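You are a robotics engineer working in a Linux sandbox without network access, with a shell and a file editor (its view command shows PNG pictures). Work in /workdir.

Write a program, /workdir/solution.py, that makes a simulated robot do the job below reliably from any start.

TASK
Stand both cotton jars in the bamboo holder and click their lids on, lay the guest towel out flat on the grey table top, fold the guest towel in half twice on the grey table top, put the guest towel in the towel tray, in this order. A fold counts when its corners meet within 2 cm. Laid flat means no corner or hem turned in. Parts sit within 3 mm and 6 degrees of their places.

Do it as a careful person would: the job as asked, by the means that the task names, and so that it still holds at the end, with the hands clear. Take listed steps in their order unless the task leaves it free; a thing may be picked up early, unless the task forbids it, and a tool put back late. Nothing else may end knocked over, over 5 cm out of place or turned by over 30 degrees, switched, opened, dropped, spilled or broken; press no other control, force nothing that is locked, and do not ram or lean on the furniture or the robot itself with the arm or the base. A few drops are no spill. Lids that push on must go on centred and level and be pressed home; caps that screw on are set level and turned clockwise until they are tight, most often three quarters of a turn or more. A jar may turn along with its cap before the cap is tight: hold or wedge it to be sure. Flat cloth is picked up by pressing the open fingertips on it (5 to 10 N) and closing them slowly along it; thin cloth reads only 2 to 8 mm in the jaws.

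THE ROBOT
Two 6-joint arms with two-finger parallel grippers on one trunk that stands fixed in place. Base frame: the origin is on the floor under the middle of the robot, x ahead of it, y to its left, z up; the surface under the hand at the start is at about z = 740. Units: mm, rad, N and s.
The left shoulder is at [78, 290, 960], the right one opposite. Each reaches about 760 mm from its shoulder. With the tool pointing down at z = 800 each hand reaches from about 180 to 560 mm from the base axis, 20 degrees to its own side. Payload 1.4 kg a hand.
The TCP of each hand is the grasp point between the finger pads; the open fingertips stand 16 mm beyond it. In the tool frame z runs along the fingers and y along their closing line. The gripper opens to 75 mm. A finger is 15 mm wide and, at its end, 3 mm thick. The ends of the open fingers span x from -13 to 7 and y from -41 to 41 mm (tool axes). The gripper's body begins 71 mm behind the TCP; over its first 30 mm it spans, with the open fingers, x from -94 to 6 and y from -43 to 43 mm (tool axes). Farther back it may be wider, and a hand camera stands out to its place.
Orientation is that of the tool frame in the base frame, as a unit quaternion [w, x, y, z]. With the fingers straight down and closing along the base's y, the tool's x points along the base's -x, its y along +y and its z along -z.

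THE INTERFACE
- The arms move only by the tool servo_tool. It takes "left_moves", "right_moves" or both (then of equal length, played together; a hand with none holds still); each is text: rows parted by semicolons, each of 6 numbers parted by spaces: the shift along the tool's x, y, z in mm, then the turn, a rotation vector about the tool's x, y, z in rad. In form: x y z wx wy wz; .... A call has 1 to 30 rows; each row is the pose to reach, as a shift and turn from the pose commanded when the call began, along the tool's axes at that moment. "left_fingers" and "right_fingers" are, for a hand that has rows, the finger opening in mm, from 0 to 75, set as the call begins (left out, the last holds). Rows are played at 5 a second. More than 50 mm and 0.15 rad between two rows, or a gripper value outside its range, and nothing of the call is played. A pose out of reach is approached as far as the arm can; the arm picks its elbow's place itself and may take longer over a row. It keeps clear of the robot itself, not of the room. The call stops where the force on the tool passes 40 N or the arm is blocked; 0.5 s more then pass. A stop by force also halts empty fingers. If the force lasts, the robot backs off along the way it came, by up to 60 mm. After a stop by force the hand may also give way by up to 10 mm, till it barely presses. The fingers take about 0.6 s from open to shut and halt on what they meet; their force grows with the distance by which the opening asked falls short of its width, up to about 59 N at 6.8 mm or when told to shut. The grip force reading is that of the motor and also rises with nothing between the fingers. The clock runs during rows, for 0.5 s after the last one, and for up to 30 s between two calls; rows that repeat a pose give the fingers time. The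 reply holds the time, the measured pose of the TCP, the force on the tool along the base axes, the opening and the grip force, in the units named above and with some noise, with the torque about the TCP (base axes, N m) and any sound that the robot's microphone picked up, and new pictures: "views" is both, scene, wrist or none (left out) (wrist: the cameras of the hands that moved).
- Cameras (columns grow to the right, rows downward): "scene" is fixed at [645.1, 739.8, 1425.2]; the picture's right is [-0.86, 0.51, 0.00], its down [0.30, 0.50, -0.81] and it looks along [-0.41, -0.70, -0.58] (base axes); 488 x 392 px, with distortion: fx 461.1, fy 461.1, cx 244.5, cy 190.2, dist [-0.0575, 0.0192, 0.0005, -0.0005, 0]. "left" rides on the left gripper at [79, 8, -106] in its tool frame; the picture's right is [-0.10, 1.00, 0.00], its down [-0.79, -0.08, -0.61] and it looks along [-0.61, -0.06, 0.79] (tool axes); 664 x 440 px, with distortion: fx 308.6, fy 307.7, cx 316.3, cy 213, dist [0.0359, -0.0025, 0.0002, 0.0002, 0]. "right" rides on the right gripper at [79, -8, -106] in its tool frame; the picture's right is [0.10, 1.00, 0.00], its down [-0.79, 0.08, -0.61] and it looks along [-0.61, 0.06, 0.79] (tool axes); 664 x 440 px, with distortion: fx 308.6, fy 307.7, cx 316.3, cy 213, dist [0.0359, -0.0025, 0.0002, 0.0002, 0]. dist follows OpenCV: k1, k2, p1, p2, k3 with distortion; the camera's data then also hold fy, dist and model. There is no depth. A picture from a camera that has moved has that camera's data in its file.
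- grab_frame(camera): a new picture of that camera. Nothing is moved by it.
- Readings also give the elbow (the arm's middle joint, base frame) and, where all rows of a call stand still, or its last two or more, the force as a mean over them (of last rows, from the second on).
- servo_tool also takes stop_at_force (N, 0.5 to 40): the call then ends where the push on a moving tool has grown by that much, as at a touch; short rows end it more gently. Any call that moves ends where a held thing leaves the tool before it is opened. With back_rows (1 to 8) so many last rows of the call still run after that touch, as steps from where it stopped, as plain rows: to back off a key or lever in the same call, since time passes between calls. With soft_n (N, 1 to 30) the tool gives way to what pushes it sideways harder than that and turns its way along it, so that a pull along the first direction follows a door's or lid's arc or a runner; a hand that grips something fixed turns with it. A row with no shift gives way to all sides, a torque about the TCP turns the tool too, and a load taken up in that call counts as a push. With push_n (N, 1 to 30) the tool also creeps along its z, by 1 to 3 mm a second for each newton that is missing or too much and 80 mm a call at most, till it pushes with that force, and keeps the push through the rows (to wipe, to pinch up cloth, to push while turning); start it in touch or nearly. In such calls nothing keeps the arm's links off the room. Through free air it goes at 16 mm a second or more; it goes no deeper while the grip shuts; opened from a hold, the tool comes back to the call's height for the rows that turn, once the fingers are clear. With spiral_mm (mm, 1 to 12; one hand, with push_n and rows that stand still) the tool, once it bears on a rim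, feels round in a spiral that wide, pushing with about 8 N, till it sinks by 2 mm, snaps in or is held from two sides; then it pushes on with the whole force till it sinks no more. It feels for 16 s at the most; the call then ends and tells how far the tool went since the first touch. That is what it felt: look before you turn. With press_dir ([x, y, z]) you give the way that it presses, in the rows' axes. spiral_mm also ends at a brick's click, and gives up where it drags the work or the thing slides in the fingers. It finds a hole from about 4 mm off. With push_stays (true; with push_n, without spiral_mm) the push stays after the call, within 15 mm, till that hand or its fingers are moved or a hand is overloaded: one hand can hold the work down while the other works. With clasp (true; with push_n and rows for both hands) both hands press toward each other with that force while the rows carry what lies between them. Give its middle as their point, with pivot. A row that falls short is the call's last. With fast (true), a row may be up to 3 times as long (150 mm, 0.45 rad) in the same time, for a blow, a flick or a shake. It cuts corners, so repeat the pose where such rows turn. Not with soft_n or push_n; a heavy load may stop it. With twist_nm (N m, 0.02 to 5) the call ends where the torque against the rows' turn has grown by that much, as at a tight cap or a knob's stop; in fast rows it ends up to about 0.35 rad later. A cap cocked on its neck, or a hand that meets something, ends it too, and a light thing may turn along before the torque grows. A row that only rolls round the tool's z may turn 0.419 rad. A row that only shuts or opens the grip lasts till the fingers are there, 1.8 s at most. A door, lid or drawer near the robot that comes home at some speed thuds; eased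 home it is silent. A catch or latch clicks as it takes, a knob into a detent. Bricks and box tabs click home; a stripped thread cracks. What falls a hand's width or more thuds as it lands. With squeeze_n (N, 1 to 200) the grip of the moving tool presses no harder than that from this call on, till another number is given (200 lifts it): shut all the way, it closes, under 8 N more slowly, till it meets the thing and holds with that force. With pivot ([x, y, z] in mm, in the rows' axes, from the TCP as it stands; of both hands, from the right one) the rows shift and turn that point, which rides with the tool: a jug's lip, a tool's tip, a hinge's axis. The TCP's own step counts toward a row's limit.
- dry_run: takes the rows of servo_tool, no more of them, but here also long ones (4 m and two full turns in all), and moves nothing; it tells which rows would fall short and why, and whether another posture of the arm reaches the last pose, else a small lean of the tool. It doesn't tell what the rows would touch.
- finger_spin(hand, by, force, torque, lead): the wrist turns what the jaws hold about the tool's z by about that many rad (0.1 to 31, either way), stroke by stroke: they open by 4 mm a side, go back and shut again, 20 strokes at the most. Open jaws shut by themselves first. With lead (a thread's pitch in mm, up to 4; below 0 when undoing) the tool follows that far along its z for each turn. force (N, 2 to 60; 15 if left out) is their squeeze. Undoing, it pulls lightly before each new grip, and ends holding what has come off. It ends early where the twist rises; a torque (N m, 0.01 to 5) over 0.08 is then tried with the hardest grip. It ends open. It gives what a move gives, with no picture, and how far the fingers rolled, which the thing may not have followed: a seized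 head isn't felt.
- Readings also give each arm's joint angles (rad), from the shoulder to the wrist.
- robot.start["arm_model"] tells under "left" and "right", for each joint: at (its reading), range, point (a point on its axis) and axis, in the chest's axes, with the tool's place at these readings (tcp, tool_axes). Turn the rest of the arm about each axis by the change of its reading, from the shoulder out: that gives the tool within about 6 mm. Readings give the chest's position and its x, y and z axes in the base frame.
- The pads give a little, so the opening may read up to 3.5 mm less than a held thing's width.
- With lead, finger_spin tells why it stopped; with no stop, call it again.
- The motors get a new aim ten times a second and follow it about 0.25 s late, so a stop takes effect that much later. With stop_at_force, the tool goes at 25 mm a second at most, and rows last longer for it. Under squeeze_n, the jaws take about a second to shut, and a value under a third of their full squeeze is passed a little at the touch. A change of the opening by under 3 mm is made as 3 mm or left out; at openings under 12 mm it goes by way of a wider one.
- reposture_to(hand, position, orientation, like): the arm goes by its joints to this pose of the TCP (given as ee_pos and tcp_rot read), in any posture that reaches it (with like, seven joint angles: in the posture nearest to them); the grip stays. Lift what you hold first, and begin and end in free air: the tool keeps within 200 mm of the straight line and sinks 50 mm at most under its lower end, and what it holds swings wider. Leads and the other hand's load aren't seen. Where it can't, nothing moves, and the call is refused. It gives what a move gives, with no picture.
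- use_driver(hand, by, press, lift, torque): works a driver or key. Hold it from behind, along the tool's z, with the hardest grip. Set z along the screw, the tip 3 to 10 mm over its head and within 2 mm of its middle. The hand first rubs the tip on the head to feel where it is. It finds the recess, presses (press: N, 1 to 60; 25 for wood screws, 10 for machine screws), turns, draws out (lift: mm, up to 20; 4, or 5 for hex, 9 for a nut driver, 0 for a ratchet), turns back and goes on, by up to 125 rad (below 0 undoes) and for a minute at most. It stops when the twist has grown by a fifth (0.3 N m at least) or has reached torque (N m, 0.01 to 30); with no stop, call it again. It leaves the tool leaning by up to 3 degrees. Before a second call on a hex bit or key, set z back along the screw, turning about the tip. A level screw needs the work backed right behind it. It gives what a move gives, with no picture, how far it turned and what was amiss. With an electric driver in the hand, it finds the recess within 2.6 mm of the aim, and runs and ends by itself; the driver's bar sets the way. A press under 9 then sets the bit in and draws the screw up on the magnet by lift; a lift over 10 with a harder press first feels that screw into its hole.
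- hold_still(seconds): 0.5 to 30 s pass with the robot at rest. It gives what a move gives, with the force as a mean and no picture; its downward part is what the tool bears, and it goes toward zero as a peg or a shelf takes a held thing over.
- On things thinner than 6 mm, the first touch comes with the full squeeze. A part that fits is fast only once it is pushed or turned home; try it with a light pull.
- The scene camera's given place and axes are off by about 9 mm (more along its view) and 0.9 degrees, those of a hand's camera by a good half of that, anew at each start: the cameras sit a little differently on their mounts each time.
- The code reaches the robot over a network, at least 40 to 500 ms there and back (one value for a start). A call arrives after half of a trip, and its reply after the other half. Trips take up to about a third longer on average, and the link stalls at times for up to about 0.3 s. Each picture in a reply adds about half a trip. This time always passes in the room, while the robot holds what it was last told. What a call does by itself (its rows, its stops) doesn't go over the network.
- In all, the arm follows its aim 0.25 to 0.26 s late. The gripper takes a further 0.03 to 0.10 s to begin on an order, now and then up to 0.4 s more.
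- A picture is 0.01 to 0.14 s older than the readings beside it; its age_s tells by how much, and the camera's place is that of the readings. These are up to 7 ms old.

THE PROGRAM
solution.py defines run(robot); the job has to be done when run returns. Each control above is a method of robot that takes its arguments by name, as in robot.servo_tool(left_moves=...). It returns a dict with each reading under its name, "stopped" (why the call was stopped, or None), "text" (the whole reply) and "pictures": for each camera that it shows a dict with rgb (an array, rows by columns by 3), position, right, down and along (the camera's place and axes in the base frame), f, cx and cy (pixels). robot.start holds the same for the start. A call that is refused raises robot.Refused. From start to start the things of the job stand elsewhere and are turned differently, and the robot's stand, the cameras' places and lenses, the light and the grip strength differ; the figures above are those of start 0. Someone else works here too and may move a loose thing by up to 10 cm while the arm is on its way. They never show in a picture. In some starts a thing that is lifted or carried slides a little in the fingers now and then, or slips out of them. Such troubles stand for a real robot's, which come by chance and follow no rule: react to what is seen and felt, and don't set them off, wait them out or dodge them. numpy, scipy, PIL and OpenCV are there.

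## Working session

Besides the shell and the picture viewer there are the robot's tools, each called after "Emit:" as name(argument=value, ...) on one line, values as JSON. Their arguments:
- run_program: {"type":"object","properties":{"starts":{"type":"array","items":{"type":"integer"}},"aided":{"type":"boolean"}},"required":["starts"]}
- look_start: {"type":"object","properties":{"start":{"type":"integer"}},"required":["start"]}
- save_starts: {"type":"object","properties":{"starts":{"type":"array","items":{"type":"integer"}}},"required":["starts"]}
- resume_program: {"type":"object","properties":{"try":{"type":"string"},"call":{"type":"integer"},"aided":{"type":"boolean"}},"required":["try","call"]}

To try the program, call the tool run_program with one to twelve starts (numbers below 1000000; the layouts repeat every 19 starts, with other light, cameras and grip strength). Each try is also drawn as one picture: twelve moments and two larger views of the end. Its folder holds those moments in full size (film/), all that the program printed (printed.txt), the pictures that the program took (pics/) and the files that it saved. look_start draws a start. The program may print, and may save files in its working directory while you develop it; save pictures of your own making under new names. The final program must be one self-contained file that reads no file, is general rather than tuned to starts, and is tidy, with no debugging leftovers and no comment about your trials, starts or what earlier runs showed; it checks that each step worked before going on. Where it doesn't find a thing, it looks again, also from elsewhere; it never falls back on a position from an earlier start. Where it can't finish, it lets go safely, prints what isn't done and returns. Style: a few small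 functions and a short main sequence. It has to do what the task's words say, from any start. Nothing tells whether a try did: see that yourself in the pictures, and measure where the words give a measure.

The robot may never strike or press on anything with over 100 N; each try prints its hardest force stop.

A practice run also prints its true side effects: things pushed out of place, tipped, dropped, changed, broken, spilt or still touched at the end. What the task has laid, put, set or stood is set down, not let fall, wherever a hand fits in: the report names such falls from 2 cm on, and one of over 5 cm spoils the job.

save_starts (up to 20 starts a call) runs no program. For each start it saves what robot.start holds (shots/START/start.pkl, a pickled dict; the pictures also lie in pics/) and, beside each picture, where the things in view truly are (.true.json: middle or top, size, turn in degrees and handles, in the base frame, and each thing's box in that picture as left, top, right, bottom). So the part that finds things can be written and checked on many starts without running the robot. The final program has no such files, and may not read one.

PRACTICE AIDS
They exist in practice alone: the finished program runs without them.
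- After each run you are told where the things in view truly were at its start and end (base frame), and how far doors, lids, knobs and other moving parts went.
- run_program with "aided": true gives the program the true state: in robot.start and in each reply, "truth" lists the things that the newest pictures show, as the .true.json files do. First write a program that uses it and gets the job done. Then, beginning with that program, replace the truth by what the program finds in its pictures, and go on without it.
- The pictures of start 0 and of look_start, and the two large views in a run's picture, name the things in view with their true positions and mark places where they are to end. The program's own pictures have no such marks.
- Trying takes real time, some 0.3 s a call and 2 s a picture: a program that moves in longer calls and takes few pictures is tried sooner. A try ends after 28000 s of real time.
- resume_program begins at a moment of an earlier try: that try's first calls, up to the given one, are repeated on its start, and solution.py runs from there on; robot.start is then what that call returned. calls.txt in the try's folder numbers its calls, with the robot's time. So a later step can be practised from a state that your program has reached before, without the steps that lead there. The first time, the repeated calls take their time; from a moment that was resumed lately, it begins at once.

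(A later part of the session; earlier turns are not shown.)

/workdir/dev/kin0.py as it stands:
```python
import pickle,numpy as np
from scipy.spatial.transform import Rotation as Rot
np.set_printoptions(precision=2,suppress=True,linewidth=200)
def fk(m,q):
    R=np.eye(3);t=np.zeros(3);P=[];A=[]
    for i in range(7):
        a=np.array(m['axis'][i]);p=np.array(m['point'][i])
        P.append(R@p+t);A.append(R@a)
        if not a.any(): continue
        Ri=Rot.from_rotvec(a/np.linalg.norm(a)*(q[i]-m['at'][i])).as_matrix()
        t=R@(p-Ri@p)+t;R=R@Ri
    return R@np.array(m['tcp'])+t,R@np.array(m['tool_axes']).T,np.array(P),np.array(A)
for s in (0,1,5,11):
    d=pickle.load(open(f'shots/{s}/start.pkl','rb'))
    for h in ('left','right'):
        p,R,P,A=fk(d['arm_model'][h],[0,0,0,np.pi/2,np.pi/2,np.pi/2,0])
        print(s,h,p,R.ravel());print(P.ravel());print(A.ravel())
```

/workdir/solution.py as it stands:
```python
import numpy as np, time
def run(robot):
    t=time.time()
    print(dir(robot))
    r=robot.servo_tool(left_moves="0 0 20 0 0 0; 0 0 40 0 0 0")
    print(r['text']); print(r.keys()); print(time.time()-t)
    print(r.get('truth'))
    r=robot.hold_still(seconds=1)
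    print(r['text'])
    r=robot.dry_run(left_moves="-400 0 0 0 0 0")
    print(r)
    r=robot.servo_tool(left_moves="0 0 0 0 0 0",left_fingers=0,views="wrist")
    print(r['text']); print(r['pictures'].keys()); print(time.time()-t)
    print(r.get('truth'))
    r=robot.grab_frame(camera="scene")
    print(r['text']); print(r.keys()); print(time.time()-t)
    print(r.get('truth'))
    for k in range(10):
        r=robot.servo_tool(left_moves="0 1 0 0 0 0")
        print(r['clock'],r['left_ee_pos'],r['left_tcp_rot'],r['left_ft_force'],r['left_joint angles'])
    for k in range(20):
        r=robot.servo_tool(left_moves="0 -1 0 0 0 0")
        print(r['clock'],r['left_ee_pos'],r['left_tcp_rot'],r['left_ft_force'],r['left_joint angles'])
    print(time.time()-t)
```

Emit:
run_program(starts=[0], aided=true)

```text
start 0: the program ran to its end; ended at 31 s after 35 calls; force stops 0; side effects: none; picture: runs/002_start0/film.png
truly, at the start (base frame, mm): bamboo holder middle [527.0, 192.0, 750.0], turned -112.0 degrees; cotton bud jar middle [230.0, 400.0, 775.0], turned 92.0 degrees; cotton pad jar middle [349.0, 171.0, 775.0], turned 56.0 degrees; bamboo lid middle [243.0, 314.0, 754.0], turned -116.0 degrees; bamboo lid middle [349.0, 297.0, 754.0], turned -87.0 degrees; guest towel middle [405.0, -76.0, 758.0], its own corners [[349.0, -105.0, 743.0], [450.0, -182.0, 743.0], [497.0, 75.0, 743.0], [314.0, -78.0, 775.0]], 33% lying open; grey table top top [538.0, -100.0, 740.0], turned -90.0 degrees; tray top [388.0, -475.0, 746.0], turned -90.0 degrees; towel tray middle [388.0, -475.0, 752.0], turned -90.0 degrees
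truly, at the end (base frame, mm): bamboo holder middle [527.0, 192.0, 750.0], turned -112.0 degrees; cotton bud jar middle [230.0, 400.0, 775.0], turned 92.0 degrees; cotton pad jar middle [349.0, 171.0, 775.0], turned 56.0 degrees; bamboo lid middle [243.0, 314.0, 754.0], turned -116.0 degrees; bamboo lid middle [349.0, 297.0, 754.0], turned -87.0 degrees; guest towel middle [405.0, -76.0, 758.0], its own corners [[349.0, -105.0, 743.0], [450.0, -182.0, 743.0], [497.0, 75.0, 743.0], [314.0, -78.0, 775.0]], 33% lying open; grey table top top [538.0, -100.0, 740.0], turned -90.0 degrees; tray top [388.0, -475.0, 746.0], turned -90.0 degrees; towel tray middle [388.0, -475.0, 752.0], turned -90.0 degrees
002] [3.6, -2.1, 1.6] [0.468, 0.199, 0.0, 1.82, 1.126, 1.566, 0.469]
14.5 [299.6, 155.6, 926.4] [-0.003, -0.001, 1.0, -0.002] [3.4, -2.7, 0.5] [0.468, 0.199, 0.0, 1.82, 1.126, 1.566, 0.469]
15.4 [299.7, 154.3, 927.2] [-0.002, 0.001, 1.0, -0.002] [-1.4, 0.7, -1.8] [0.471, 0.201, 0.0, 1.817, 1.126, 1.566, 0.469]
16.4 [299.4, 153.9, 926.9] [-0.002, 0.002, 1.0, -0.002] [-0.7, 1.1, -0.1] [0.473, 0.199, 0.0, 1.817, 1.126, 1.566, 0.469]
17.2 [299.9, 152.8, 927.1] [-0.002, 0.003, 1.0, -0.003] [-2.8, 2.5, -1.0] [0.476, 0.202, 0.0, 1.813, 1.126, 1.566, 0.471]
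18.1 [299.9, 152.8, 927.1] [-0.002, 0.003, 1.0, -0.003] [-2.4, 1.3, -1.4] [0.476, 0.202, 0.0, 1.813, 1.126, 1.566, 0.471]
19.0 [299.4, 151.1, 926.8] [-0.002, 0.003, 1.0, -0.003] [-1.4, 1.1, 1.3] [0.482, 0.204, 0.0, 1.813, 1.126, 1.566, 0.475]
19.8 [299.6, 149.8, 927.4] [-0.001, 0.003, 1.0, -0.003] [-3.9, 3.5, -2.0] [0.485, 0.206, 0.0, 1.81, 1.126, 1.566, 0.478]
20.7 [300.1, 148.7, 927.2] [-0.001, 0.003, 1.0, -0.003] [-2.9, 2.5, -0.5] [0.487, 0.208, 0.0, 1.806, 1.126, 1.566, 0.48]
21.6 [300.2, 146.7, 927.4] [0.0, 0.003, 1.0, -0.003] [-3.4, 2.5, -1.1] [0.492, 0.211, 0.0, 1.801, 1.127, 1.566, 0.487]
22.4 [299.2, 146.6, 926.9] [-0.001, 0.004, 1.0, -0.003] [1.8, -0.4, 1.0] [0.494, 0.209, 0.0, 1.805, 1.126, 1.566, 0.489]
23.3 [298.9, 146.1, 927.0] [-0.001, 0.004, 1.0, -0.003] [-1.1, 1.6, -0.5] [0.496, 0.209, 0.0, 1.805, 1.126, 1.566, 0.49]
24.2 [299.7, 144.4, 927.4] [0.0, 0.003, 1.0, -0.003] [-3.9, 2.4, -1.1] [0.499, 0.213, 0.0, 1.799, 1.127, 1.566, 0.494]
25.1 [299.6, 143.9, 927.3] [0.0, 0.003, 1.0, -0.004] [-3.4, 3.2, -1.2] [0.501, 0.213, 0.0, 1.798, 1.127, 1.566, 0.496]
26.0 [299.4, 143.3, 926.9] [-0.001, 0.003, 1.0, -0.002] [-3.8, 2.4, -1.8] [0.503, 0.216, 0.0, 1.798, 1.127, 1.566, 0.497]
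26.8 [300.0, 142.1, 926.9] [0.0, 0.003, 1.0, -0.003] [-2.6, 2.7, -1.2] [0.506, 0.22, 0.0, 1.792, 1.127, 1.566, 0.499]
27.7 [299.6, 140.7, 927.1] [0.0, 0.003, 1.0, -0.003] [-2.8, 3.0, -0.7] [0.51, 0.22, 0.0, 1.792, 1.127, 1.566, 0.504]
28.6 [299.3, 140.1, 926.4] [-0.001, 0.004, 1.0, -0.002] [-2.4, 2.2, -0.3] [0.511, 0.222, 0.0, 1.792, 1.127, 1.566, 0.506]
29.5 [299.4, 138.5, 926.3] [-0.001, 0.004, 1.0, -0.002] [-0.8, 1.2, -0.4] [0.515, 0.225, 0.0, 1.787, 1.127, 1.566, 0.51]
30.4 [300.2, 137.7, 926.5] [-0.001, 0.004, 1.0, -0.004] [-3.5, 1.9, -0.8] [0.517, 0.229, 0.0, 1.784, 1.127, 1.566, 0.511]
31.3 [299.9, 136.4, 927.0] [-0.001, 0.004, 1.0, -0.004] [-1.3, 1.7, -0.5] [0.52, 0.229, 0.0, 1.78, 1.129, 1.566, 0.513]
27.64399266242981
```

```bash
cd /workdir; ls -R runs/002_start0 | head -50; head -c 7000 runs/002_start0/printed.txt; head runs/002_start0/calls.txt
```

```text
runs/002_start0:
calls.txt
film
film.png
pics
printed.txt
solution.py

runs/002_start0/film:
00_0s.png
01_5s.png
02_5s.png
03_10s.png
04_15s.png
05_15s.png
06_21s.png
07_21s.png
08_26s.png
09_31s.png
10_31s.png
11_31s.png

runs/002_start0/pics:
000_left.json
000_left.png
000_right.json
000_right.png
000_scene.json
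000_scene.png
004_left.json
004_left.png
005_scene.json
005_scene.png
['Refused', '__class__', '__delattr__', '__dict__', '__dir__', '__doc__', '__eq__', '__firstlineno__', '__format__', '__ge__', '__getattr__', '__getattribute__', '__getstate__', '__gt__', '__hash__', '__init__', '__init_subclass__', '__le__', '__lt__', '__module__', '__ne__', '__new__', '__reduce__', '__reduce_ex__', '__repr__', '__setattr__', '__sizeof__', '__static_attributes__', '__str__', '__subclasshook__', '__weakref__', '_answer', '_n', 'start']
clock: 1.0
left_ee_pos: [299.8, 146.0, 928.0]
left_tcp_rot: [0.0, 0.002, 1.0, -0.003]
left_ft_force: [-0.2, 0.6, 1.8]
left_moment: [0.0, 0.01, 0.0]
left_opening: 75.0
left_finger_force: 0.1
left_joint angles: [0.496, 0.209, 0.0, 1.801, 1.127, 1.566, 0.49]
left_elbow: [126.0, 263.9, 1218.1]
right_ee_pos: [315.9, -103.6, 967.4]
right_tcp_rot: [-0.003, -0.002, 1.0, 0.002]
right_ft_force: [1.0, -1.0, -0.1]
right_moment: [0.0, 0.04, 0.01]
right_opening: 75.0
right_finger_force: 0.2
right_joint angles: [0.576, 0.337, 0.0, 1.48, 1.328, 1.564, 0.572]
right_elbow: [150.0, -241.1, 1209.0]
left joints allow a turn about the tool's z of: [2.618, -1.571]
chest position: [-0.0, 0.0, 960.1]
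chest axes: [[1.0, 0.0, 0.0], [0.0, 1.0, 0.0], [0.0, 0.0, 1.0]]
dict_keys(['stopped', 'text', 'clock', 'left_ee_pos', 'left_tcp_rot', 'left_ft_force', 'left_moment', 'left_opening', 'left_finger_force', 'left_joint angles', 'left_elbow', 'right_ee_pos', 'right_tcp_rot', 'right_ft_force', 'right_moment', 'right_opening', 'right_finger_force', 'right_joint angles', 'right_elbow', "left joints allow a turn about the tool's z of", 'chest position', 'chest axes', 'truth', 'pictures'])
0.9088156223297119
[{'name': 'bamboo holder', 'centre': [527.0, 192.0, 750.0], 'size': [160.0, 73.0, 20.0], 'yaw': -112.0, 'tilt': 0, 'foot_top_z': [740.0, 760.0]}, {'name': 'cotton bud jar', 'centre': [230.0, 400.0, 775.0], 'size': [49.0, 49.0, 70.0], 'yaw': 92.0, 'tilt': 0, 'foot_top_z': [740.0, 810.0]}, {'name': 'cotton pad jar', 'centre': [349.0, 171.0, 775.0], 'size': [49.0, 49.0, 70.0], 'yaw': 56.0, 'tilt': 0, 'foot_top_z': [740.0, 810.0]}, {'name': 'bamboo lid', 'centre': [243.0, 314.0, 754.0], 'size': [49.0, 49.0, 28.0], 'yaw': -116.0, 'tilt': 0, 'foot_top_z': [740.0, 768.0]}, {'name': 'bamboo lid', 'centre': [349.0, 297.0, 754.0], 'size': [49.0, 49.0, 28.0], 'yaw': -87.0, 'tilt': 0, 'foot_top_z': [740.0, 768.0]}, {'name': 'guest towel', 'centre': [405.0, -76.0, 758.0], 'corners': [[496.0, -124.0, 743.0], [497.0, 75.0, 743.0], [288.0, -25.0, 744.0], [388.0, -186.0, 768.0]], 'top_z': 809.0, 'own_corners': [[349.0, -105.0, 743.0], [450.0, -182.0, 743.0], [497.0, 75.0, 743.0], [314.0, -78.0, 775.0]], 'lies_open': 0.33}, {'name': 'grey table top', 'top': [538.0, -100.0, 740.0], 'size': [1380.0, 680.0], 'yaw': -90.0}, {'name': 'tray', 'top': [388.0, -475.0, 746.0], 'size': [218.0, 278.0], 'yaw': -90.0}, {'name': 'towel tray', 'centre': [388.0, -475.0, 752.0], 'size': [230.0, 290.0, 25.0], 'yaw':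 -90.0, 'tilt': 0, 'foot_top_z': [740.0, 765.0]}]
clock: 2.7
left_ee_pos: [298.8, 146.2, 926.9]
left_tcp_rot: [-0.001, 0.002, 1.0, -0.003]
left_ft_force: [-0.8, -0.5, 1.7]
left_mean force: [0.15, 0.11, 1.64]
left_moment: [0.02, 0.0, -0.03]
left_opening: 75.0
left_finger_force: 0.0
left_joint angles: [0.496, 0.209, 0.0, 1.806, 1.126, 1.566, 0.49]
left_elbow: [126.0, 263.9, 1218.1]
right_ee_pos: [315.9, -103.7, 967.3]
right_tcp_rot: [-0.003, -0.002, 1.0, 0.002]
right_ft_force: [-0.5, -1.1, 0.4]
right_mean force: [-0.14, -0.04, -0.09]
right_moment: [0.03, 0.05, 0.0]
right_opening: 75.0
right_finger_force: 0.0
right_joint angles: [0.576, 0.337, 0.0, 1.48, 1.328, 1.564, 0.572]
right_elbow: [150.0, -241.1, 1209.0]
chest position: [-0.0, 0.0, 960.1]
chest axes: [[1.0, 0.0, 0.0], [0.0, 1.0, 0.0], [0.0, 0.0, 1.0]]
{'stopped': None, 'text': 'left hand would fall short: row 1 (row 1: joint 4 at its end (1 is at the shoulder); short by 227.0 mm and 0.0 rad; no clear posture reaches the last pose from here)', 'left hand would fall short': 'row 1 (row 1: joint 4 at its end (1 is at the shoulder); short by 227.0 mm and 0.0 rad; no clear posture reaches the last pose from here)', 'truth': [{'name': 'bamboo holder', 'centre': [527.0, 192.0, 750.0], 'size': [160.0, 73.0, 20.0], 'yaw': -112.0, 'tilt': 0, 'foot_top_z': [740.0, 760.0]}, {'name': 'cotton bud jar', 'centre': [230.0, 400.0, 775.0], 'size': [49.0, 49.0, 70.0], 'yaw': 92.0, 'tilt': 0, 'foot_top_z': [740.0, 810.0]}, {'name': 'cotton pad jar', 'centre': [349.0, 171.0, 775.0], 'size': [49.0, 49.0, 70.0], 'yaw': 56.0, 'tilt': 0, 'foot_top_z': [740.0, 810.0]}, {'name': 'bamboo lid', 'centre': [243.0, 314.0, 754.0], 'size': [49.0, 49.0, 28.0], 'yaw': -116.0, 'tilt': 0, 'foot_top_z': [740.0, 768.0]}, {'name': 'bamboo lid', 'centre': [349.0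, 297.0, 754.0], 'size': [49.0, 49.0, 28.0], 'yaw': -87.0, 'tilt': 0, 'foot_top_z': [740.0, 768.0]}, {'name': 'guest towel', 'centre': [405.0, -76.0, 758.0], 'corners': [[496.0, -124.0, 743.0], [497.0, 75.0, 743.0], [288.0, -25.0, 744.0], [388.0, -186.0, 768.0]], 'top_z': 809.0, 'own_corners': [[349.0, -105.0, 743.0], [450.0, -182.0, 743.0], [497.0, 75.0, 743.0], [314.0, -78.0, 775.0]], 'lies_open': 0.33}, {'name': 'grey table top', 'top': [538.0, -100.0, 740.0], 'size': [1380.0, 680.0], 'yaw': -90.0}, {'name': 'tray', 'top': [388.0, -475.0, 746.0], 'size': [218.0, 278.0], 'yaw': -90.0}, {'name': 'towel tray', 'centre': [388.0, -475.0, 752.0], 'size': [230.0, 290.0, 25.0], 'yaw': -90.0, 'tilt': 0, 'foot_top_z': [740.0, 765.0]}], 'pictures': {}}
clock: 4.2
left_ee_pos: [299.5, 146.1, 926.6]
left_tcp_rot: [-0.001, 0.002, 1.0, -0.003]
left_ft_force: [0.0, -0.9, 1.9]
left_mean force: [-1.23, 0.55, 0.85]
left_moment: [0.01, 0.01, 0.02]
left_opening: 0.0
left_finger_force: 42.0
left_joint angles: [0.494, 0.211, 0.0, 1.803, 1.126, 1.566, 0.492]
left_elbow: [126.0, 263.9, 1218.1]
right_ee_pos: [315.9, -103.7, 967.3]
right_tcp_rot: [-0.003, -0.002, 1.0, 0.002]
right_ft_force: [0.0, 1.1, -0.3]
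right_mean force: [0.02, -0.04, -0.03]
right_moment: [-0.04, 0.01, -0.01]
right_opening: 75.0
right_finger_force: 0.1
right_joint angles: [0.576, 0.339, 0.0, 1.48, 1.328, 1.564, 0.572]
right_elbow: [150.0, -241.1, 1209.0]
left joints allow a turn about the tool's z of: [2.618, -1.571]
chest position: [-0.0, 0.0, 960.1]
chest axes: [[1.0, 0.0, 0.0], [0.0, 1.0, 0.0], [0.0, 0.0, 1.0]]
dict_keys(['left'])
3.9652791023254395
[{'name': 'bamboo holder', 'centre': [527.0, 192.0, 750.0], 'size': [160.0, 73.0, 20.0], 'yaw': -112.0, 'tilt': 0, 'foot_top_z': [740.0, 760.0]}, {'name': 'cotton bud jar', 'centre': [230.0, 400.0, 775.0], 'size': [49.0, 49.0, 70.0], 'yaw': 92.0, 'tilt': 0, 'foot_top_z': [740.0, 810.0]}, {'name': 'cotton pad jar', 'centre': [349.0, 171.0, 775.0], 'size': [49.0, 49.0, 70.0], 'yaw': 56.0, 'tilt': 0, 'foot_top_z': [740.0, 810.0]}, {'name': 'bamboo lid', 'centre': [243.0, 314.0, 754.0], 'size': [49.0, 49.0, 28.0], 'yaw': -116.0, 'tilt': 0, 'foot_top_z': [740.0, 768.0]}, {'name': 'bamboo lid', 'centre': [349.0, 297.0, 751 1.0 s servo_tool
2 2.7 s hold_still
3 2.9 s dry_run
4 4.2 s servo_tool
5 4.5 s grab_frame
6 5.5 s servo_tool
7 6.4 s servo_tool
8 7.3 s servo_tool
9 8.2 s servo_tool
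10 9.1 s servo_tool
```

View /workdir/runs/002_start0/film.png

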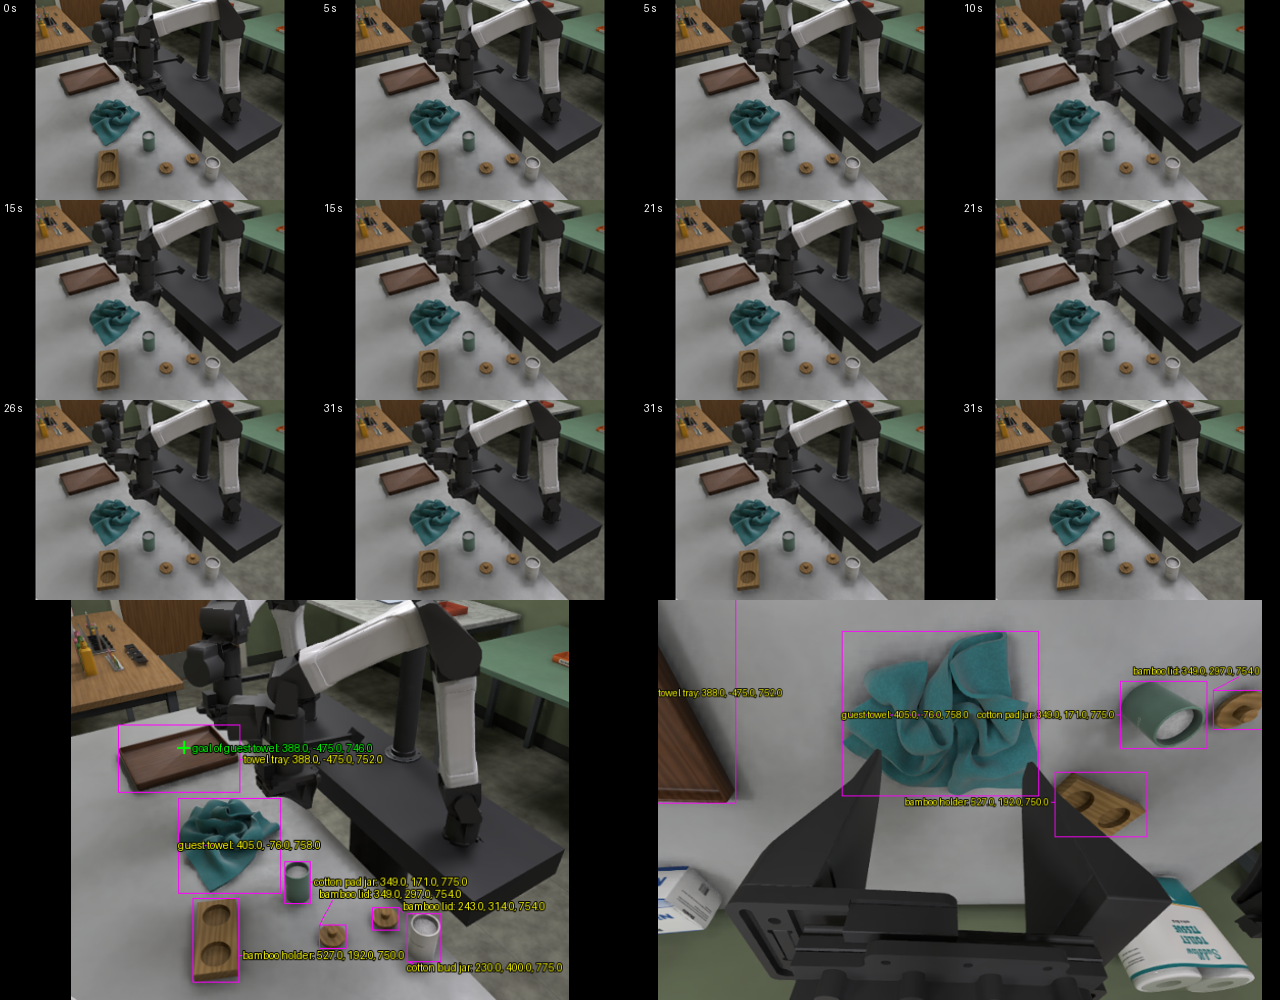

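```bash
cd /workdir; grep -o "'box': [^]]*]" runs/002_start0/printed.txt | head -3; cat > dev/base.py <<'E'
import numpy as np, cv2, pickle, time
from scipy.spatial.transform import Rotation as Rot
np.set_printoptions(precision=1,suppress=True,linewidth=200)
HANDS=('left','right')
BASE={'left':np.array([60.,300.]),'right':np.array([60.,-300.])}
SIGN={'left':-1.,'right':1.}
LO=np.array([-2.583,-1.536,0.035,-1.536,0.035,-2.059]);HI=np.array([3.019,2.059,3.054,1.536,3.107,2.059])
DOWN=np.diag([-1.,1.,-1.])
def rv(v): return Rot.from_rotvec(v).as_matrix()
def rz(a): return rv([0,0,a])
def ry(a): return rv([0,a,0])
def rx(a): return rv([a,0,0])
def vec(R): return Rot.from_matrix(R).as_rotvec()
def unit(v): v=np.asarray(v,float); return v/np.linalg.norm(v)
def fk(h,q,full=False):
    s=SIGN[h]
    R=rz(s*q[0]);p=np.r_[BASE[h],960.]+R@[20,0,0];P=[p]
    R=R@ry(q[1]);p=p+R@[0,0,264];P.append(p)
    R=R@ry(q[2]-np.pi/2);p=p+R@[245,0,60];P.append(p)
    R=R@ry(q[3]-np.pi/2);p=p+R@[0,0,-74];P.append(p)
    R=R@rx(-s*(q[4]-np.pi/2))@rz(-s*q[5]);p=p+R@[-44,0,-166.3]
    return (p,R@DOWN,P) if full else (p,R@DOWN)
def ik(h,p,R):
    s=SIGN[h];w=p-R@[44,0,166.3]
    d=w[:2]-BASE[h];az=np.arctan2(d[1],d[0]);M=rz(-az)@R@DOWN
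    a,b,c=Rot.from_matrix(M).as_euler('YXZ')
    r=np.hypot(*d)-20+74*np.sin(a);z=w[2]-960+74*np.cos(a)
    L1,L2=264,np.hypot(245,60);D=np.hypot(r,z)
    if D>L1+L2-1e-6 or D<40: return None
    e=np.arccos((D*D-L1*L1-L2*L2)/(2*L1*L2))
    q2=np.arctan2(r,z)-np.arctan2(L2*np.sin(e),L1+L2*np.cos(e))
    q3=e+np.arctan2(60,245)
    return np.array([s*az,q2,q3,a+np.pi-q2-q3,np.pi/2-s*b,-s*c])
def margin(h,p,R):
    q=ik(h,p,R)
    if q is None: return -1
    return min((q-LO).min(),(HI-q).min(),q[2]-0.45)
def orient(az,tilt=0.,spin=0.):
    return rz(az)@ry(-tilt)@rz(spin)@DOWN
def azim(h,p):
    d=np.asarray(p[:2])-BASE[h];return np.arctan2(d[1],d[0])
def quat(q): return Rot.from_quat([q[1],q[2],q[3],q[0]]).as_matrix()
def joints(r,h): return np.delete(np.array(r[h+'_joint angles']),2)
class Bot:
    def __init__(s,robot): s.robot=robot;s.r=robot.start;s.log=[]
    def pose(s,h): return np.array(s.r[h+'_ee_pos']),quat(s.r[h+'_tcp_rot'])
    def call(s,**k):
        s.r=s.robot.servo_tool(**k)
        if s.r['stopped']: print('  stopped',s.r['clock'],s.r['stopped'])
        return s.r
    def rows(s,h,path):
        p0,R0=s.pose(h)
        return '; '.join(' '.join('%.4f'%x for x in np.r_[R0.T@(p-p0),vec(R0.T@R)]) for p,R in path)
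    def line(s,a,b,n):
        w=vec(a[1].T@b[1])
        return [(a[0]+(b[0]-a[0])*t,a[1]@rv(w*t)) for t in np.arange(1,n+1)/n]
    def steps(s,a,b,step,turn=0.14):
        return int(max(1,np.ceil(np.linalg.norm(b[0]-a[0])/step),np.ceil(np.linalg.norm(vec(a[1].T@b[1]))/turn)))
    def go(s,ways,step=45,fingers=None,hold=0,**k):
        """ways: {hand:[(p,R),...]}"""
        cur={h:s.pose(h) for h in ways};path={h:[] for h in ways}
        for i in range(len(next(iter(ways.values())))):
            tg={h:(np.array(ways[h][i][0],float),ways[h][i][1]) for h in ways}
            n=max(s.steps(cur[h],tg[h],step) for h in ways)
            for h in ways: path[h]+=s.line(cur[h],tg[h],n)
            cur=tg
        for h in ways: path[h]+=[path[h][-1]]*hold
        N=len(path[h]);views=k.pop('views',None)
        for i in range(0,N,30):
            a=dict(k)
            for h in ways:
                a[h+'_moves']=s.rows(h,path[h][i:i+30])
                if fingers is not None: a[h+'_fingers']=fingers
            if views and i+30>=N: a['views']=views
            s.call(**a)
            if s.r['stopped']: break
        return s.r
    def move(s,h,p,R=None,**k):
        return s.go({h:[(p,s.pose(h)[1] if R is None else R)]},**k)
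    def shot(s,cam):
        r=s.robot.grab_frame(camera=cam);pic=r['pictures'][cam]
        d=dict(pic=pic,cam=cam,r={k:v for k,v in s.r.items() if k not in('pictures','text')},truth=r.get('truth'))
        s.log.append(d);return d
    def save(s,name='log.pkl'): pickle.dump(s.log,open(name,'wb'))
E
python3 - <<'E'
import sys;sys.path.insert(0,'dev')
from base import *
np.set_printoptions(precision=3)
for s in (0,3,11):
    d=pickle.load(open(f'shots/{s}/start.pkl','rb'))
    for h in HANDS:
        q=joints(d,h);p,R=fk(h,q);print(p-d[h+'_ee_pos'],vec(R.T@quat(d[h+'_tcp_rot'])),ik(h,p,R)-q)
from scipy.spatial.transform import Rotation as Rot
import kin0
for h in HANDS:
    q=np.array([.3,.5,1.2,.7,1.1,.9]);p,R,_,_=kin0.fk(d['arm_model'][h],np.insert(q,2,0));p2,R2=fk(h,q);print(p+[0,0,960]-p2,vec(R.T@R2),ik(h,p2,R2))
for z in (745,800,850,900,950,1000,1100,1200):
    print(z,[(t,[r for r in (lambda l:(l[0],l[-1]) if l else ())([r for r in range(60,800,5) if margin('left',np.array([60+r,300,z]),orient(0,np.radians(t)))>0.03])]) for t in (-30,-15,0,15,30,45,60,75,90)])
E
```

```text
[0.216 0.279 0.001] [ 0.     0.001 -0.   ] [-0.  0. -0.  0.  0. -0.]
[ 0.23  -0.14  -0.282] [-0.001 -0.002 -0.   ] [ 0. -0.  0.  0. -0.  0.]
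[-0.673  0.051 -0.292] [-0.002 -0.002 -0.   ] [ 0. -0.  0. -0.  0.  0.]
[-0.151  0.1   -0.345] [ 0.001 -0.002  0.001] [ 0.  0. -0.  0.  0. -0.]
[ 0.079  0.287 -0.359] [ 0.002 -0.    -0.001] [-0. -0.  0. -0.  0. -0.]
[ 0.03  -0.24  -0.459] [-0.    -0.002 -0.003] [-0.  0.  0. -0.  0.  0.]
0 left [281.01 299.97  83.67] [-1. -0.  0. -0.  1. -0. -0. -0. -1.]
[ 60.   300.   -40.9   80.   299.98   0.    80.   299.98   0.    80.01 299.93 264.   325.05 300.   324.   364.52 299.99 250.01 325.03 299.97 214.7 ]
[ 0.  0. -1. -0.  1.  0.  0.  0.  0. -0.  1. -0. -0.  1.  0.  1.  0.  0. -0.  0.  1.]
0 right [ 280.98 -300.     83.64] [-1.  0. -0.  0.  1.  0.  0.  0. -1.]
[  60.   -300.    -40.9    80.03 -300.02    0.     80.03 -300.02    0.     80.   -300.    264.01  325.02 -299.91  323.95  364.54 -299.99  250.02  324.97 -300.02  214.65]
[ 0.  0.  1.  0.  1.  0.  0.  0.  0.  0.  1.  0.  0.  1.  0. -1.  0.  0. -0.  0. -1.]
1 left [280.97 300.02  83.75] [-1. -0.  0.  0.  1.  0. -0.  0. -1.]
[ 60.   300.   -40.9   80.04 300.01   0.    80.04 300.01   0.    79.98 299.97 263.98 325.05 299.98 324.   364.48 300.01 250.04 324.97 300.02 214.7 ]
[ 0.  0. -1. -0.  1.  0.  0.  0.  0. -0.  1.  0. -0.  1.  0.  1.  0.  0. -0. -0.  1.]
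1 right [ 280.99 -299.97   83.67] [-1. -0.  0. -0.  1.  0. -0.  0. -1.]
[  60.   -300.    -40.9    79.99 -300.01    0.     79.99 -300.01    0.     80.   -300.02  264.06  325.02 -299.97  323.98  364.48 -299.96  250.02  324.97 -299.97  214.68]
[ 0.  0.  1. -0.  1.  0.  0.  0.  0. -0.  1.  0. -0.  1.  0. -1. -0. -0.  0.  0. -1.]
5 left [280.98 300.01  83.64] [-1.  0. -0.  0.  1. -0. -0. -0. -1.]
[ 60.   300.   -40.9   80.   299.95  -0.    80.   299.95  -0.    80.02 300.   263.96 324.96 299.98 323.99 364.49 299.98 249.95 325.04 300.02 214.69]
[ 0.  0. -1. -0.  1.  0.  0.  0.  0. -0.  1.  0. -0.  1.  0.  1.  0.  0.  0.  0.  1.]
5 right [ 280.99 -300.08   83.72] [-1.  0.  0.  0.  1.  0. -0.  0. -1.]
[  60.   -300.    -40.9    80.03 -300.02    0.     80.03 -300.02    0.     79.99 -299.94  263.99  324.92 -300.    324.05  364.51 -300.04  250.    325.02 -300.05  214.75]
[ 0.  0.  1.  0.  1.  0.  0.  0.  0.  0.  1. -0.  0.  1. -0. -1.  0. -0.  0.  0. -1.]
11 left [281.07 299.96  83.72] [-1.  0.  0.  0.  1.  0.  0.  0. -1.]
[ 60.   300.   -40.9   80.01 299.97   0.    80.01 299.97   0.    80.07 300.   263.98 324.97 300.   324.04 364.52 300.   249.94 325.06 300.01 214.73]
[ 0.  0. -1. -0.  1.  0.  0.  0.  0. -0.  1.  0. -0.  1.  0.  1. -0.  0. -0. -0.  1.]
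11 right [ 280.99 -299.96   83.71] [-1. -0. -0. -0.  1.  0.  0. -0. -1.]
[  60.   -300.    -40.9    80.01 -299.98    0.     80.01 -299.98    0.     80.03 -299.99  264.01  325.03 -299.97  323.97  364.55 -299.99  250.01  325.02 -299.97  214.67]
[ 0.  0.  1. -0.  1.  0.  0.  0.  0. -0.  1. -0. -0.  1.  0. -1. -0.  0. -0.  0. -1.]
[0.07 0.01 0.1 ] [-0.  0. -0.] [0.3 0.5 1.2 0.7 1.1 0.9]
[-0.06  0.06 -0.01] [-0. -0. -0.] [0.3 0.5 1.2 0.7 1.1 0.9]
745 [(-30, [60, 355]), (-15, [60, 425]), (0, [70, 485]), (15, [130, 550]), (30, [195, 610]), (45, [255, 670]), (60, [340, 715]), (75, [475, 740]), (90, [595, 740])]
800 [(-30, [60, 335]), (-15, [60, 415]), (0, [60, 480]), (15, [80, 545]), (30, [165, 605]), (45, [245, 665]), (60, [300, 715]), (75, [430, 750]), (90, [570, 755])]
850 [(-30, [60, 305]), (-15, [60, 390]), (0, [60, 470]), (15, [60, 530]), (30, [70, 600]), (45, [140, 660]), (60, [290, 715]), (75, [350, 750]), (90, [535, 765])]
900 [(-30, [60, 255]), (-15, [60, 355]), (0, [60, 450]), (15, [60, 515]), (30, [60, 585]), (45, [120, 650]), (60, [185, 705]), (75, [325, 750]), (90, [475, 770])]
950 [(-30, [70, 125]), (-15, [60, 290]), (0, [60, 410]), (15, [60, 495]), (30, [60, 560]), (45, [90, 630]), (60, [160, 695]), (75, [220, 740]), (90, [350, 770])]
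1000 [(-30, []), (-15, []), (0, [110, 340]), (15, [75, 460]), (30, [60, 535]), (45, [90, 610]), (60, [125, 675]), (75, [195, 730]), (90, [300, 765])]
1100 [(-30, []), (-15, []), (0, []), (15, []), (30, [135, 455]), (45, [90, 540]), (60, [125, 620]), (75, [150, 690]), (90, [190, 735])]
1200 [(-30, []), (-15, []), (0, []), (15, []), (30, []), (45, [185, 415]), (60, [125, 525]), (75, [150, 620]), (90, [170, 685])]
```

```bash
cd /workdir; cat > dev/x1.py <<'E'
def things(r,name): return [t for t in r['truth'] if t['name']==name]
def view_pose(h,T,d,tilt,spin=0):
    az=azim(h,T);R=orient(az,np.radians(tilt),spin)
    dirc=np.array([-np.sin(0.33),0,np.cos(0.33)])
    return np.array(T)-R@(np.array([79,0,-106])+d*dirc),R
def run(robot):
    b=Bot(robot);t0=time.time()
    tr=robot.start['truth']
    H=np.array(things(robot.start,'bamboo holder')[0]['centre'])
    L=[np.array(t['centre']) for t in things(robot.start,'bamboo lid')]
    J=[np.array(t['centre']) for t in tr if 'jar' in t['name']]
    W=np.array(things(robot.start,'guest towel')[0]['centre'])
    for c in ('scene','left','right'): b.shot(c)
    b.move('right',[330,-330,960],orient(0))
    h='left'
    for T,d,tilt,spin in [(H,330,0,0),(H,330,20,0.6),(H,330,20,-0.6),(H,200,10,0),(H,220,50,0),(L[1],200,0,0),(L[1],220,50,0),(J[1],200,0,0),(J[1],220,50,0),(J[0],200,0,0),(L[1],350,0,0),(L[1],350,0,0.8),(L[1],350,0,-0.8),(W,350,15,0),(W,240,15,0)]:
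        p,R=view_pose(h,T,d,tilt,spin)
        m=margin(h,p,R);print(T,d,tilt,p,m)
        if m<0: continue
        p0,R0=b.pose(h)
        b.go({h:[(np.r_[p0[:2],max(p0[2],890)],R0),(np.r_[p[:2],max(p[2],890)],R),(p,R)]},hold=1)
        print('   err',b.pose(h)[0]-p,np.degrees(vec(R.T@b.pose(h)[1])),b.r[h+'_ft_force'],time.time()-t0,b.r['clock'])
        b.shot(h)
    b.save()
E
cat dev/base.py dev/x1.py > solution.py
```

```text
(no output)
```

Emit:
run_program(starts=[0,19], aided=true)

```text
start 0: the program ran to its end; ended at 39 s after 30 calls; force stops 0; side effects: none; picture: runs/003_start0/film.png
truly, at the start (base frame, mm): bamboo holder middle [527.0, 192.0, 750.0], turned -112.0 degrees; cotton bud jar middle [230.0, 400.0, 775.0], turned 92.0 degrees; cotton pad jar middle [349.0, 171.0, 775.0], turned 56.0 degrees; bamboo lid middle [243.0, 314.0, 754.0], turned -116.0 degrees; bamboo lid middle [349.0, 297.0, 754.0], turned -87.0 degrees; guest towel middle [405.0, -76.0, 758.0], its own corners [[349.0, -105.0, 743.0], [450.0, -182.0, 743.0], [497.0, 75.0, 743.0], [314.0, -78.0, 775.0]], 33% lying open; grey table top top [538.0, -100.0, 740.0], turned -90.0 degrees; tray top [388.0, -475.0, 746.0], turned -90.0 degrees; towel tray middle [388.0, -475.0, 752.0], turned -90.0 degrees
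truly, at the end (base frame, mm): bamboo holder middle [527.0, 192.0, 750.0], turned -112.0 degrees; cotton bud jar middle [230.0, 400.0, 775.0], turned 92.0 degrees; cotton pad jar middle [349.0, 171.0, 775.0], turned 56.0 degrees; bamboo lid middle [243.0, 314.0, 754.0], turned -116.0 degrees; bamboo lid middle [349.0, 297.0, 754.0], turned -87.0 degrees; guest towel middle [405.0, -76.0, 758.0], its own corners [[349.0, -105.0, 743.0], [450.0, -182.0, 743.0], [497.0, 75.0, 743.0], [314.0, -78.0, 775.0]], 33% lying open; grey table top top [538.0, -100.0, 740.0], turned -90.0 degrees; tray top [388.0, -475.0, 746.0], turned -90.0 degrees; towel tray middle [388.0, -475.0, 752.0], turned -90.0 degrees
[527. 192. 750.] 330 0 [499.8 198.3 956.2] -1
[527. 192. 750.] 330 20 [433.6 197.4 935.9] 0.7151508311517629
   err [0.2 0.8 2.1] [-0.3  0.1  0.1] [2.9, 0.3, 1.5] 6.235085487365723 4.7
[527. 192. 750.] 330 20 [440.7 228.1 935.9] 0.7151508311517629
   err [-0.9 -0.6 -2.5] [ 0.4 -0.1 -0.6] [1.2, -1.0, 0.0] 9.904094696044922 8.1
[527. 192. 750.] 200 10 [526.5 192.1 834.4] 0.5372522532056818
   err [1.1 1.1 0.8] [-0.4 -0.5  0.4] [1.4, 0.0, 1.2] 13.801328659057617 10.8
[527. 192. 750.] 220 50 [455.6 208.5 821.6] 0.618869586026547
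   err [-1.5 -0.7  0. ] [0.  0.2 0. ] [0.0, 0.6, 2.0] 17.226998805999756 13.8
[349. 297. 754.] 200 0 [363.2 296.9 837.2] 0.7178075410318561
   err [ 1.8 -1.5 -0.7] [ 0.3 -0.   0.1] [-0.5, -0.1, 1.5] 20.89521622657776 17.1
[349. 297. 754.] 220 50 [275.7 297.8 825.6] -0.0716904653035697
[349. 171. 775.] 200 0 [362.  165.2 858.2] 0.5955035659483909
   err [0.2 2.8 1.7] [-0.1  0.  -0.3] [-3.4, 0.9, -0.9] 23.64331841468811 19.5
[349. 171. 775.] 220 50 [282.1 200.9 846.6] 0.06199731553462806
   err [-1.1 -3.  15.4] [0.1 0.3 0.3] [0.9, 1.6, 1.6] 27.132919549942017 22.2
[230. 400. 775.] 200 0 [242.2 407.2 858.2] 0.7237913347298202
   err [  31.4 -161.5   30.8] [ 18.4 -36.5  39.9] [-1.2, 0.3, -2.0] 29.83134651184082 24.0
[349. 297. 754.] 350 0 [314.6 297.4 979.1] 0.2183139341804683
   err [ 0.1 -2.   0.5] [0.6 0.5 0.2] [-3.8, -0.2, -1.4] 32.84560298919678 26.8
[349. 297. 754.] 350 0 [324.8 272.6 979.1] 0.21937754905024764
   err [-1.   1.1 -0.7] [-0.1 -0.   0.2] [3.8, -0.2, 1.8] 36.04162621498108 29.5
[349. 297. 754.] 350 0 [325.3 321.9 979.1] 0.21937754905024764
   err [1.9 0.7 0.3] [-0.   0.3 -0.6] [4.1, -0.7, 0.6] 39.19804096221924 33.5
[405. -76. 758.] 350 15 [343.1  -8.6 966.5] 0.3921667852233277
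   err [-4.6 -0.5  3.1] [ 0.3 -0.3  0.7] [-4.9, 4.5, -2.0] 42.37973999977112 36.7
[405. -76. 758.] 240 15 [384.6 -53.8 875.2] 0.5668291885643677
   err [ 1.   2.5 -0.4] [-0.2  0.1 -0.1] [2.2, -3.3, 0.7] 44.701749086380005 38.9

start 19: the program ran to its end; ended at 41 s after 30 calls; force stops 0; side effects: none; picture: runs/003_start19/film.png
truly, at the start (base frame, mm): bamboo holder middle [527.0, 192.0, 750.0], turned -112.0 degrees; cotton bud jar middle [230.0, 400.0, 775.0], turned 92.0 degrees; cotton pad jar middle [349.0, 171.0, 775.0], turned 56.0 degrees; bamboo lid middle [243.0, 314.0, 754.0], turned -116.0 degrees; bamboo lid middle [349.0, 297.0, 754.0], turned -87.0 degrees; guest towel middle [405.0, -76.0, 758.0], its own corners [[349.0, -105.0, 743.0], [450.0, -182.0, 743.0], [497.0, 75.0, 743.0], [314.0, -78.0, 775.0]], 33% lying open; grey table top top [538.0, -100.0, 740.0], turned -90.0 degrees; tray top [388.0, -475.0, 746.0], turned -90.0 degrees; towel tray middle [388.0, -475.0, 752.0], turned -90.0 degrees
truly, at the end (base frame, mm): bamboo holder middle [527.0, 192.0, 750.0], turned -112.0 degrees; cotton bud jar middle [230.0, 400.0, 775.0], turned 92.0 degrees; cotton pad jar middle [349.0, 171.0, 775.0], turned 56.0 degrees; bamboo lid middle [243.0, 314.0, 754.0], turned -116.0 degrees; bamboo lid middle [349.0, 297.0, 754.0], turned -87.0 degrees; guest towel middle [405.0, -76.0, 758.0], its own corners [[349.0, -105.0, 743.0], [450.0, -182.0, 743.0], [497.0, 75.0, 743.0], [314.0, -78.0, 775.0]], 33% lying open; grey table top top [538.0, -100.0, 740.0], turned -90.0 degrees; tray top [388.0, -475.0, 746.0], turned -90.0 degrees; towel tray middle [388.0, -475.0, 752.0], turned -90.0 degrees
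[527. 192. 750.] 330 0 [499.8 198.3 956.2] -1
[527. 192. 750.] 330 20 [433.6 197.4 935.9] 0.7151508311517629
   err [-1.5  1.6 -1.2] [-0.2  0.1  0.1] [0.6, 0.0, 1.5] 6.347254514694214 4.9
[527. 192. 750.] 330 20 [440.7 228.1 935.9] 0.7151508311517629
   err [ 0.9 -1.4  0. ] [ 0.3  0.1 -0.6] [4.2, -1.6, 0.4] 10.218733549118042 8.4
[527. 192. 750.] 200 10 [526.5 192.1 834.4] 0.5372522532056818
   err [ 1.7 -0.3  3.2] [-0.4 -0.3  0.5] [-1.7, 0.7, 2.5] 14.08527159690857 11.4
[527. 192. 750.] 220 50 [455.6 208.5 821.6] 0.618869586026547
   err [-0.3  1.1 -1.3] [ 0.   0.1 -0.2] [0.4, -0.8, 3.3] 18.35564422607422 14.5
[349. 297. 754.] 200 0 [363.2 296.9 837.2] 0.7178075410318561
   err [-2.2 -1.4  0.6] [ 0.3 -0.  -0. ] [0.5, 0.9, 1.9] 22.286851167678833 18.0
[349. 297. 754.] 220 50 [275.7 297.8 825.6] -0.0716904653035697
[349. 171. 775.] 200 0 [362.  165.2 858.2] 0.5955035659483909
   err [-1.  -0.9 -1.2] [ 0.1 -0.  -0. ] [0.2, -0.2, 1.9] 24.941538333892822 20.5
[349. 171. 775.] 220 50 [282.1 200.9 846.6] 0.06199731553462806
   err [ 1.6  0.6 15.2] [-0.1  0.2  0. ] [0.2, -0.2, 2.8] 28.07972478866577 23.4
[230. 400. 775.] 200 0 [242.2 407.2 858.2] 0.7237913347298202
   err [  33.  -156.2   31.6] [ 17.6 -35.6  39.1] [-2.9, 0.7, -2.6] 30.569217443466187 25.3
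[349. 297. 754.] 350 0 [314.6 297.4 979.1] 0.2183139341804683
   err [ 0.4 -0.9 -1.9] [ 0.6 -0.1  0.3] [-3.9, 0.0, -1.9] 33.56370449066162 28.0
[349. 297. 754.] 350 0 [324.8 272.6 979.1] 0.21937754905024764
   err [-1.6  0.5  1.3] [-0.2  0.2  0.1] [3.6, 0.7, 1.7] 36.470632791519165 30.9
[349. 297. 754.] 350 0 [325.3 321.9 979.1] 0.21937754905024764
   err [ 1.2  1.  -0.8] [ 0.1  0.2 -0.4] [2.8, 0.2, 1.5] 40.707927227020264 35.0
[405. -76. 758.] 350 15 [343.1  -8.6 966.5] 0.3921667852233277
   err [-1.3 -0.6 -1.4] [0.2 0.1 0.5] [-2.6, 3.6, -1.4] 43.85634803771973 38.3
[405. -76. 758.] 240 15 [384.6 -53.8 875.2] 0.5668291885643677
   err [0.7 0.3 2. ] [ 0.2 -0.3 -0.1] [0.2, 0.4, 2.3] 46.680328369140625 40.6
```

```bash
cd /workdir; ls runs runs/003*; cat runs/003*/printed.txt
```

```text
runs:
002_start0
003_start0
003_start19

runs/003_start0:
calls.txt
film
film.png
log.pkl
pics
printed.txt
solution.py

runs/003_start19:
calls.txt
film
film.png
log.pkl
pics
printed.txt
solution.py
[527. 192. 750.] 330 0 [499.8 198.3 956.2] -1
[527. 192. 750.] 330 20 [433.6 197.4 935.9] 0.7151508311517629
   err [0.2 0.8 2.1] [-0.3  0.1  0.1] [2.9, 0.3, 1.5] 6.235085487365723 4.7
[527. 192. 750.] 330 20 [440.7 228.1 935.9] 0.7151508311517629
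   err [-0.9 -0.6 -2.5] [ 0.4 -0.1 -0.6] [1.2, -1.0, 0.0] 9.904094696044922 8.1
[527. 192. 750.] 200 10 [526.5 192.1 834.4] 0.5372522532056818
   err [1.1 1.1 0.8] [-0.4 -0.5  0.4] [1.4, 0.0, 1.2] 13.801328659057617 10.8
[527. 192. 750.] 220 50 [455.6 208.5 821.6] 0.618869586026547
   err [-1.5 -0.7  0. ] [0.  0.2 0. ] [0.0, 0.6, 2.0] 17.226998805999756 13.8
[349. 297. 754.] 200 0 [363.2 296.9 837.2] 0.7178075410318561
   err [ 1.8 -1.5 -0.7] [ 0.3 -0.   0.1] [-0.5, -0.1, 1.5] 20.89521622657776 17.1
[349. 297. 754.] 220 50 [275.7 297.8 825.6] -0.0716904653035697
[349. 171. 775.] 200 0 [362.  165.2 858.2] 0.5955035659483909
   err [0.2 2.8 1.7] [-0.1  0.  -0.3] [-3.4, 0.9, -0.9] 23.64331841468811 19.5
[349. 171. 775.] 220 50 [282.1 200.9 846.6] 0.06199731553462806
   err [-1.1 -3.  15.4] [0.1 0.3 0.3] [0.9, 1.6, 1.6] 27.132919549942017 22.2
[230. 400. 775.] 200 0 [242.2 407.2 858.2] 0.7237913347298202
   err [  31.4 -161.5   30.8] [ 18.4 -36.5  39.9] [-1.2, 0.3, -2.0] 29.83134651184082 24.0
[349. 297. 754.] 350 0 [314.6 297.4 979.1] 0.2183139341804683
   err [ 0.1 -2.   0.5] [0.6 0.5 0.2] [-3.8, -0.2, -1.4] 32.84560298919678 26.8
[349. 297. 754.] 350 0 [324.8 272.6 979.1] 0.21937754905024764
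   err [-1.   1.1 -0.7] [-0.1 -0.   0.2] [3.8, -0.2, 1.8] 36.04162621498108 29.5
[349. 297. 754.] 350 0 [325.3 321.9 979.1] 0.21937754905024764
   err [1.9 0.7 0.3] [-0.   0.3 -0.6] [4.1, -0.7, 0.6] 39.19804096221924 33.5
[405. -76. 758.] 350 15 [343.1  -8.6 966.5] 0.3921667852233277
   err [-4.6 -0.5  3.1] [ 0.3 -0.3  0.7] [-4.9, 4.5, -2.0] 42.37973999977112 36.7
[405. -76. 758.] 240 15 [384.6 -53.8 875.2] 0.5668291885643677
   err [ 1.   2.5 -0.4] [-0.2  0.1 -0.1] [2.2, -3.3, 0.7] 44.701749086380005 38.9
[527. 192. 750.] 330 0 [499.8 198.3 956.2] -1
[527. 192. 750.] 330 20 [433.6 197.4 935.9] 0.7151508311517629
   err [-1.5  1.6 -1.2] [-0.2  0.1  0.1] [0.6, 0.0, 1.5] 6.347254514694214 4.9
[527. 192. 750.] 330 20 [440.7 228.1 935.9] 0.7151508311517629
   err [ 0.9 -1.4  0. ] [ 0.3  0.1 -0.6] [4.2, -1.6, 0.4] 10.218733549118042 8.4
[527. 192. 750.] 200 10 [526.5 192.1 834.4] 0.5372522532056818
   err [ 1.7 -0.3  3.2] [-0.4 -0.3  0.5] [-1.7, 0.7, 2.5] 14.08527159690857 11.4
[527. 192. 750.] 220 50 [455.6 208.5 821.6] 0.618869586026547
   err [-0.3  1.1 -1.3] [ 0.   0.1 -0.2] [0.4, -0.8, 3.3] 18.35564422607422 14.5
[349. 297. 754.] 200 0 [363.2 296.9 837.2] 0.7178075410318561
   err [-2.2 -1.4  0.6] [ 0.3 -0.  -0. ] [0.5, 0.9, 1.9] 22.286851167678833 18.0
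[349. 297. 754.] 220 50 [275.7 297.8 825.6] -0.0716904653035697
[349. 171. 775.] 200 0 [362.  165.2 858.2] 0.5955035659483909
   err [-1.  -0.9 -1.2] [ 0.1 -0.  -0. ] [0.2, -0.2, 1.9] 24.941538333892822 20.5
[349. 171. 775.] 220 50 [282.1 200.9 846.6] 0.06199731553462806
   err [ 1.6  0.6 15.2] [-0.1  0.2  0. ] [0.2, -0.2, 2.8] 28.07972478866577 23.4
[230. 400. 775.] 200 0 [242.2 407.2 858.2] 0.7237913347298202
   err [  33.  -156.2   31.6] [ 17.6 -35.6  39.1] [-2.9, 0.7, -2.6] 30.569217443466187 25.3
[349. 297. 754.] 350 0 [314.6 297.4 979.1] 0.2183139341804683
   err [ 0.4 -0.9 -1.9] [ 0.6 -0.1  0.3] [-3.9, 0.0, -1.9] 33.56370449066162 28.0
[349. 297. 754.] 350 0 [324.8 272.6 979.1] 0.21937754905024764
   err [-1.6  0.5  1.3] [-0.2  0.2  0.1] [3.6, 0.7, 1.7] 36.470632791519165 30.9
[349. 297. 754.] 350 0 [325.3 321.9 979.1] 0.21937754905024764
   err [ 1.2  1.  -0.8] [ 0.1  0.2 -0.4] [2.8, 0.2, 1.5] 40.707927227020264 35.0
[405. -76. 758.] 350 15 [343.1  -8.6 966.5] 0.3921667852233277
   err [-1.3 -0.6 -1.4] [0.2 0.1 0.5] [-2.6, 3.6, -1.4] 43.85634803771973 38.3
[405. -76. 758.] 240 15 [384.6 -53.8 875.2] 0.5668291885643677
   err [0.7 0.3 2. ] [ 0.2 -0.3 -0.1] [0.2, 0.4, 2.3] 46.680328369140625 40.6
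```

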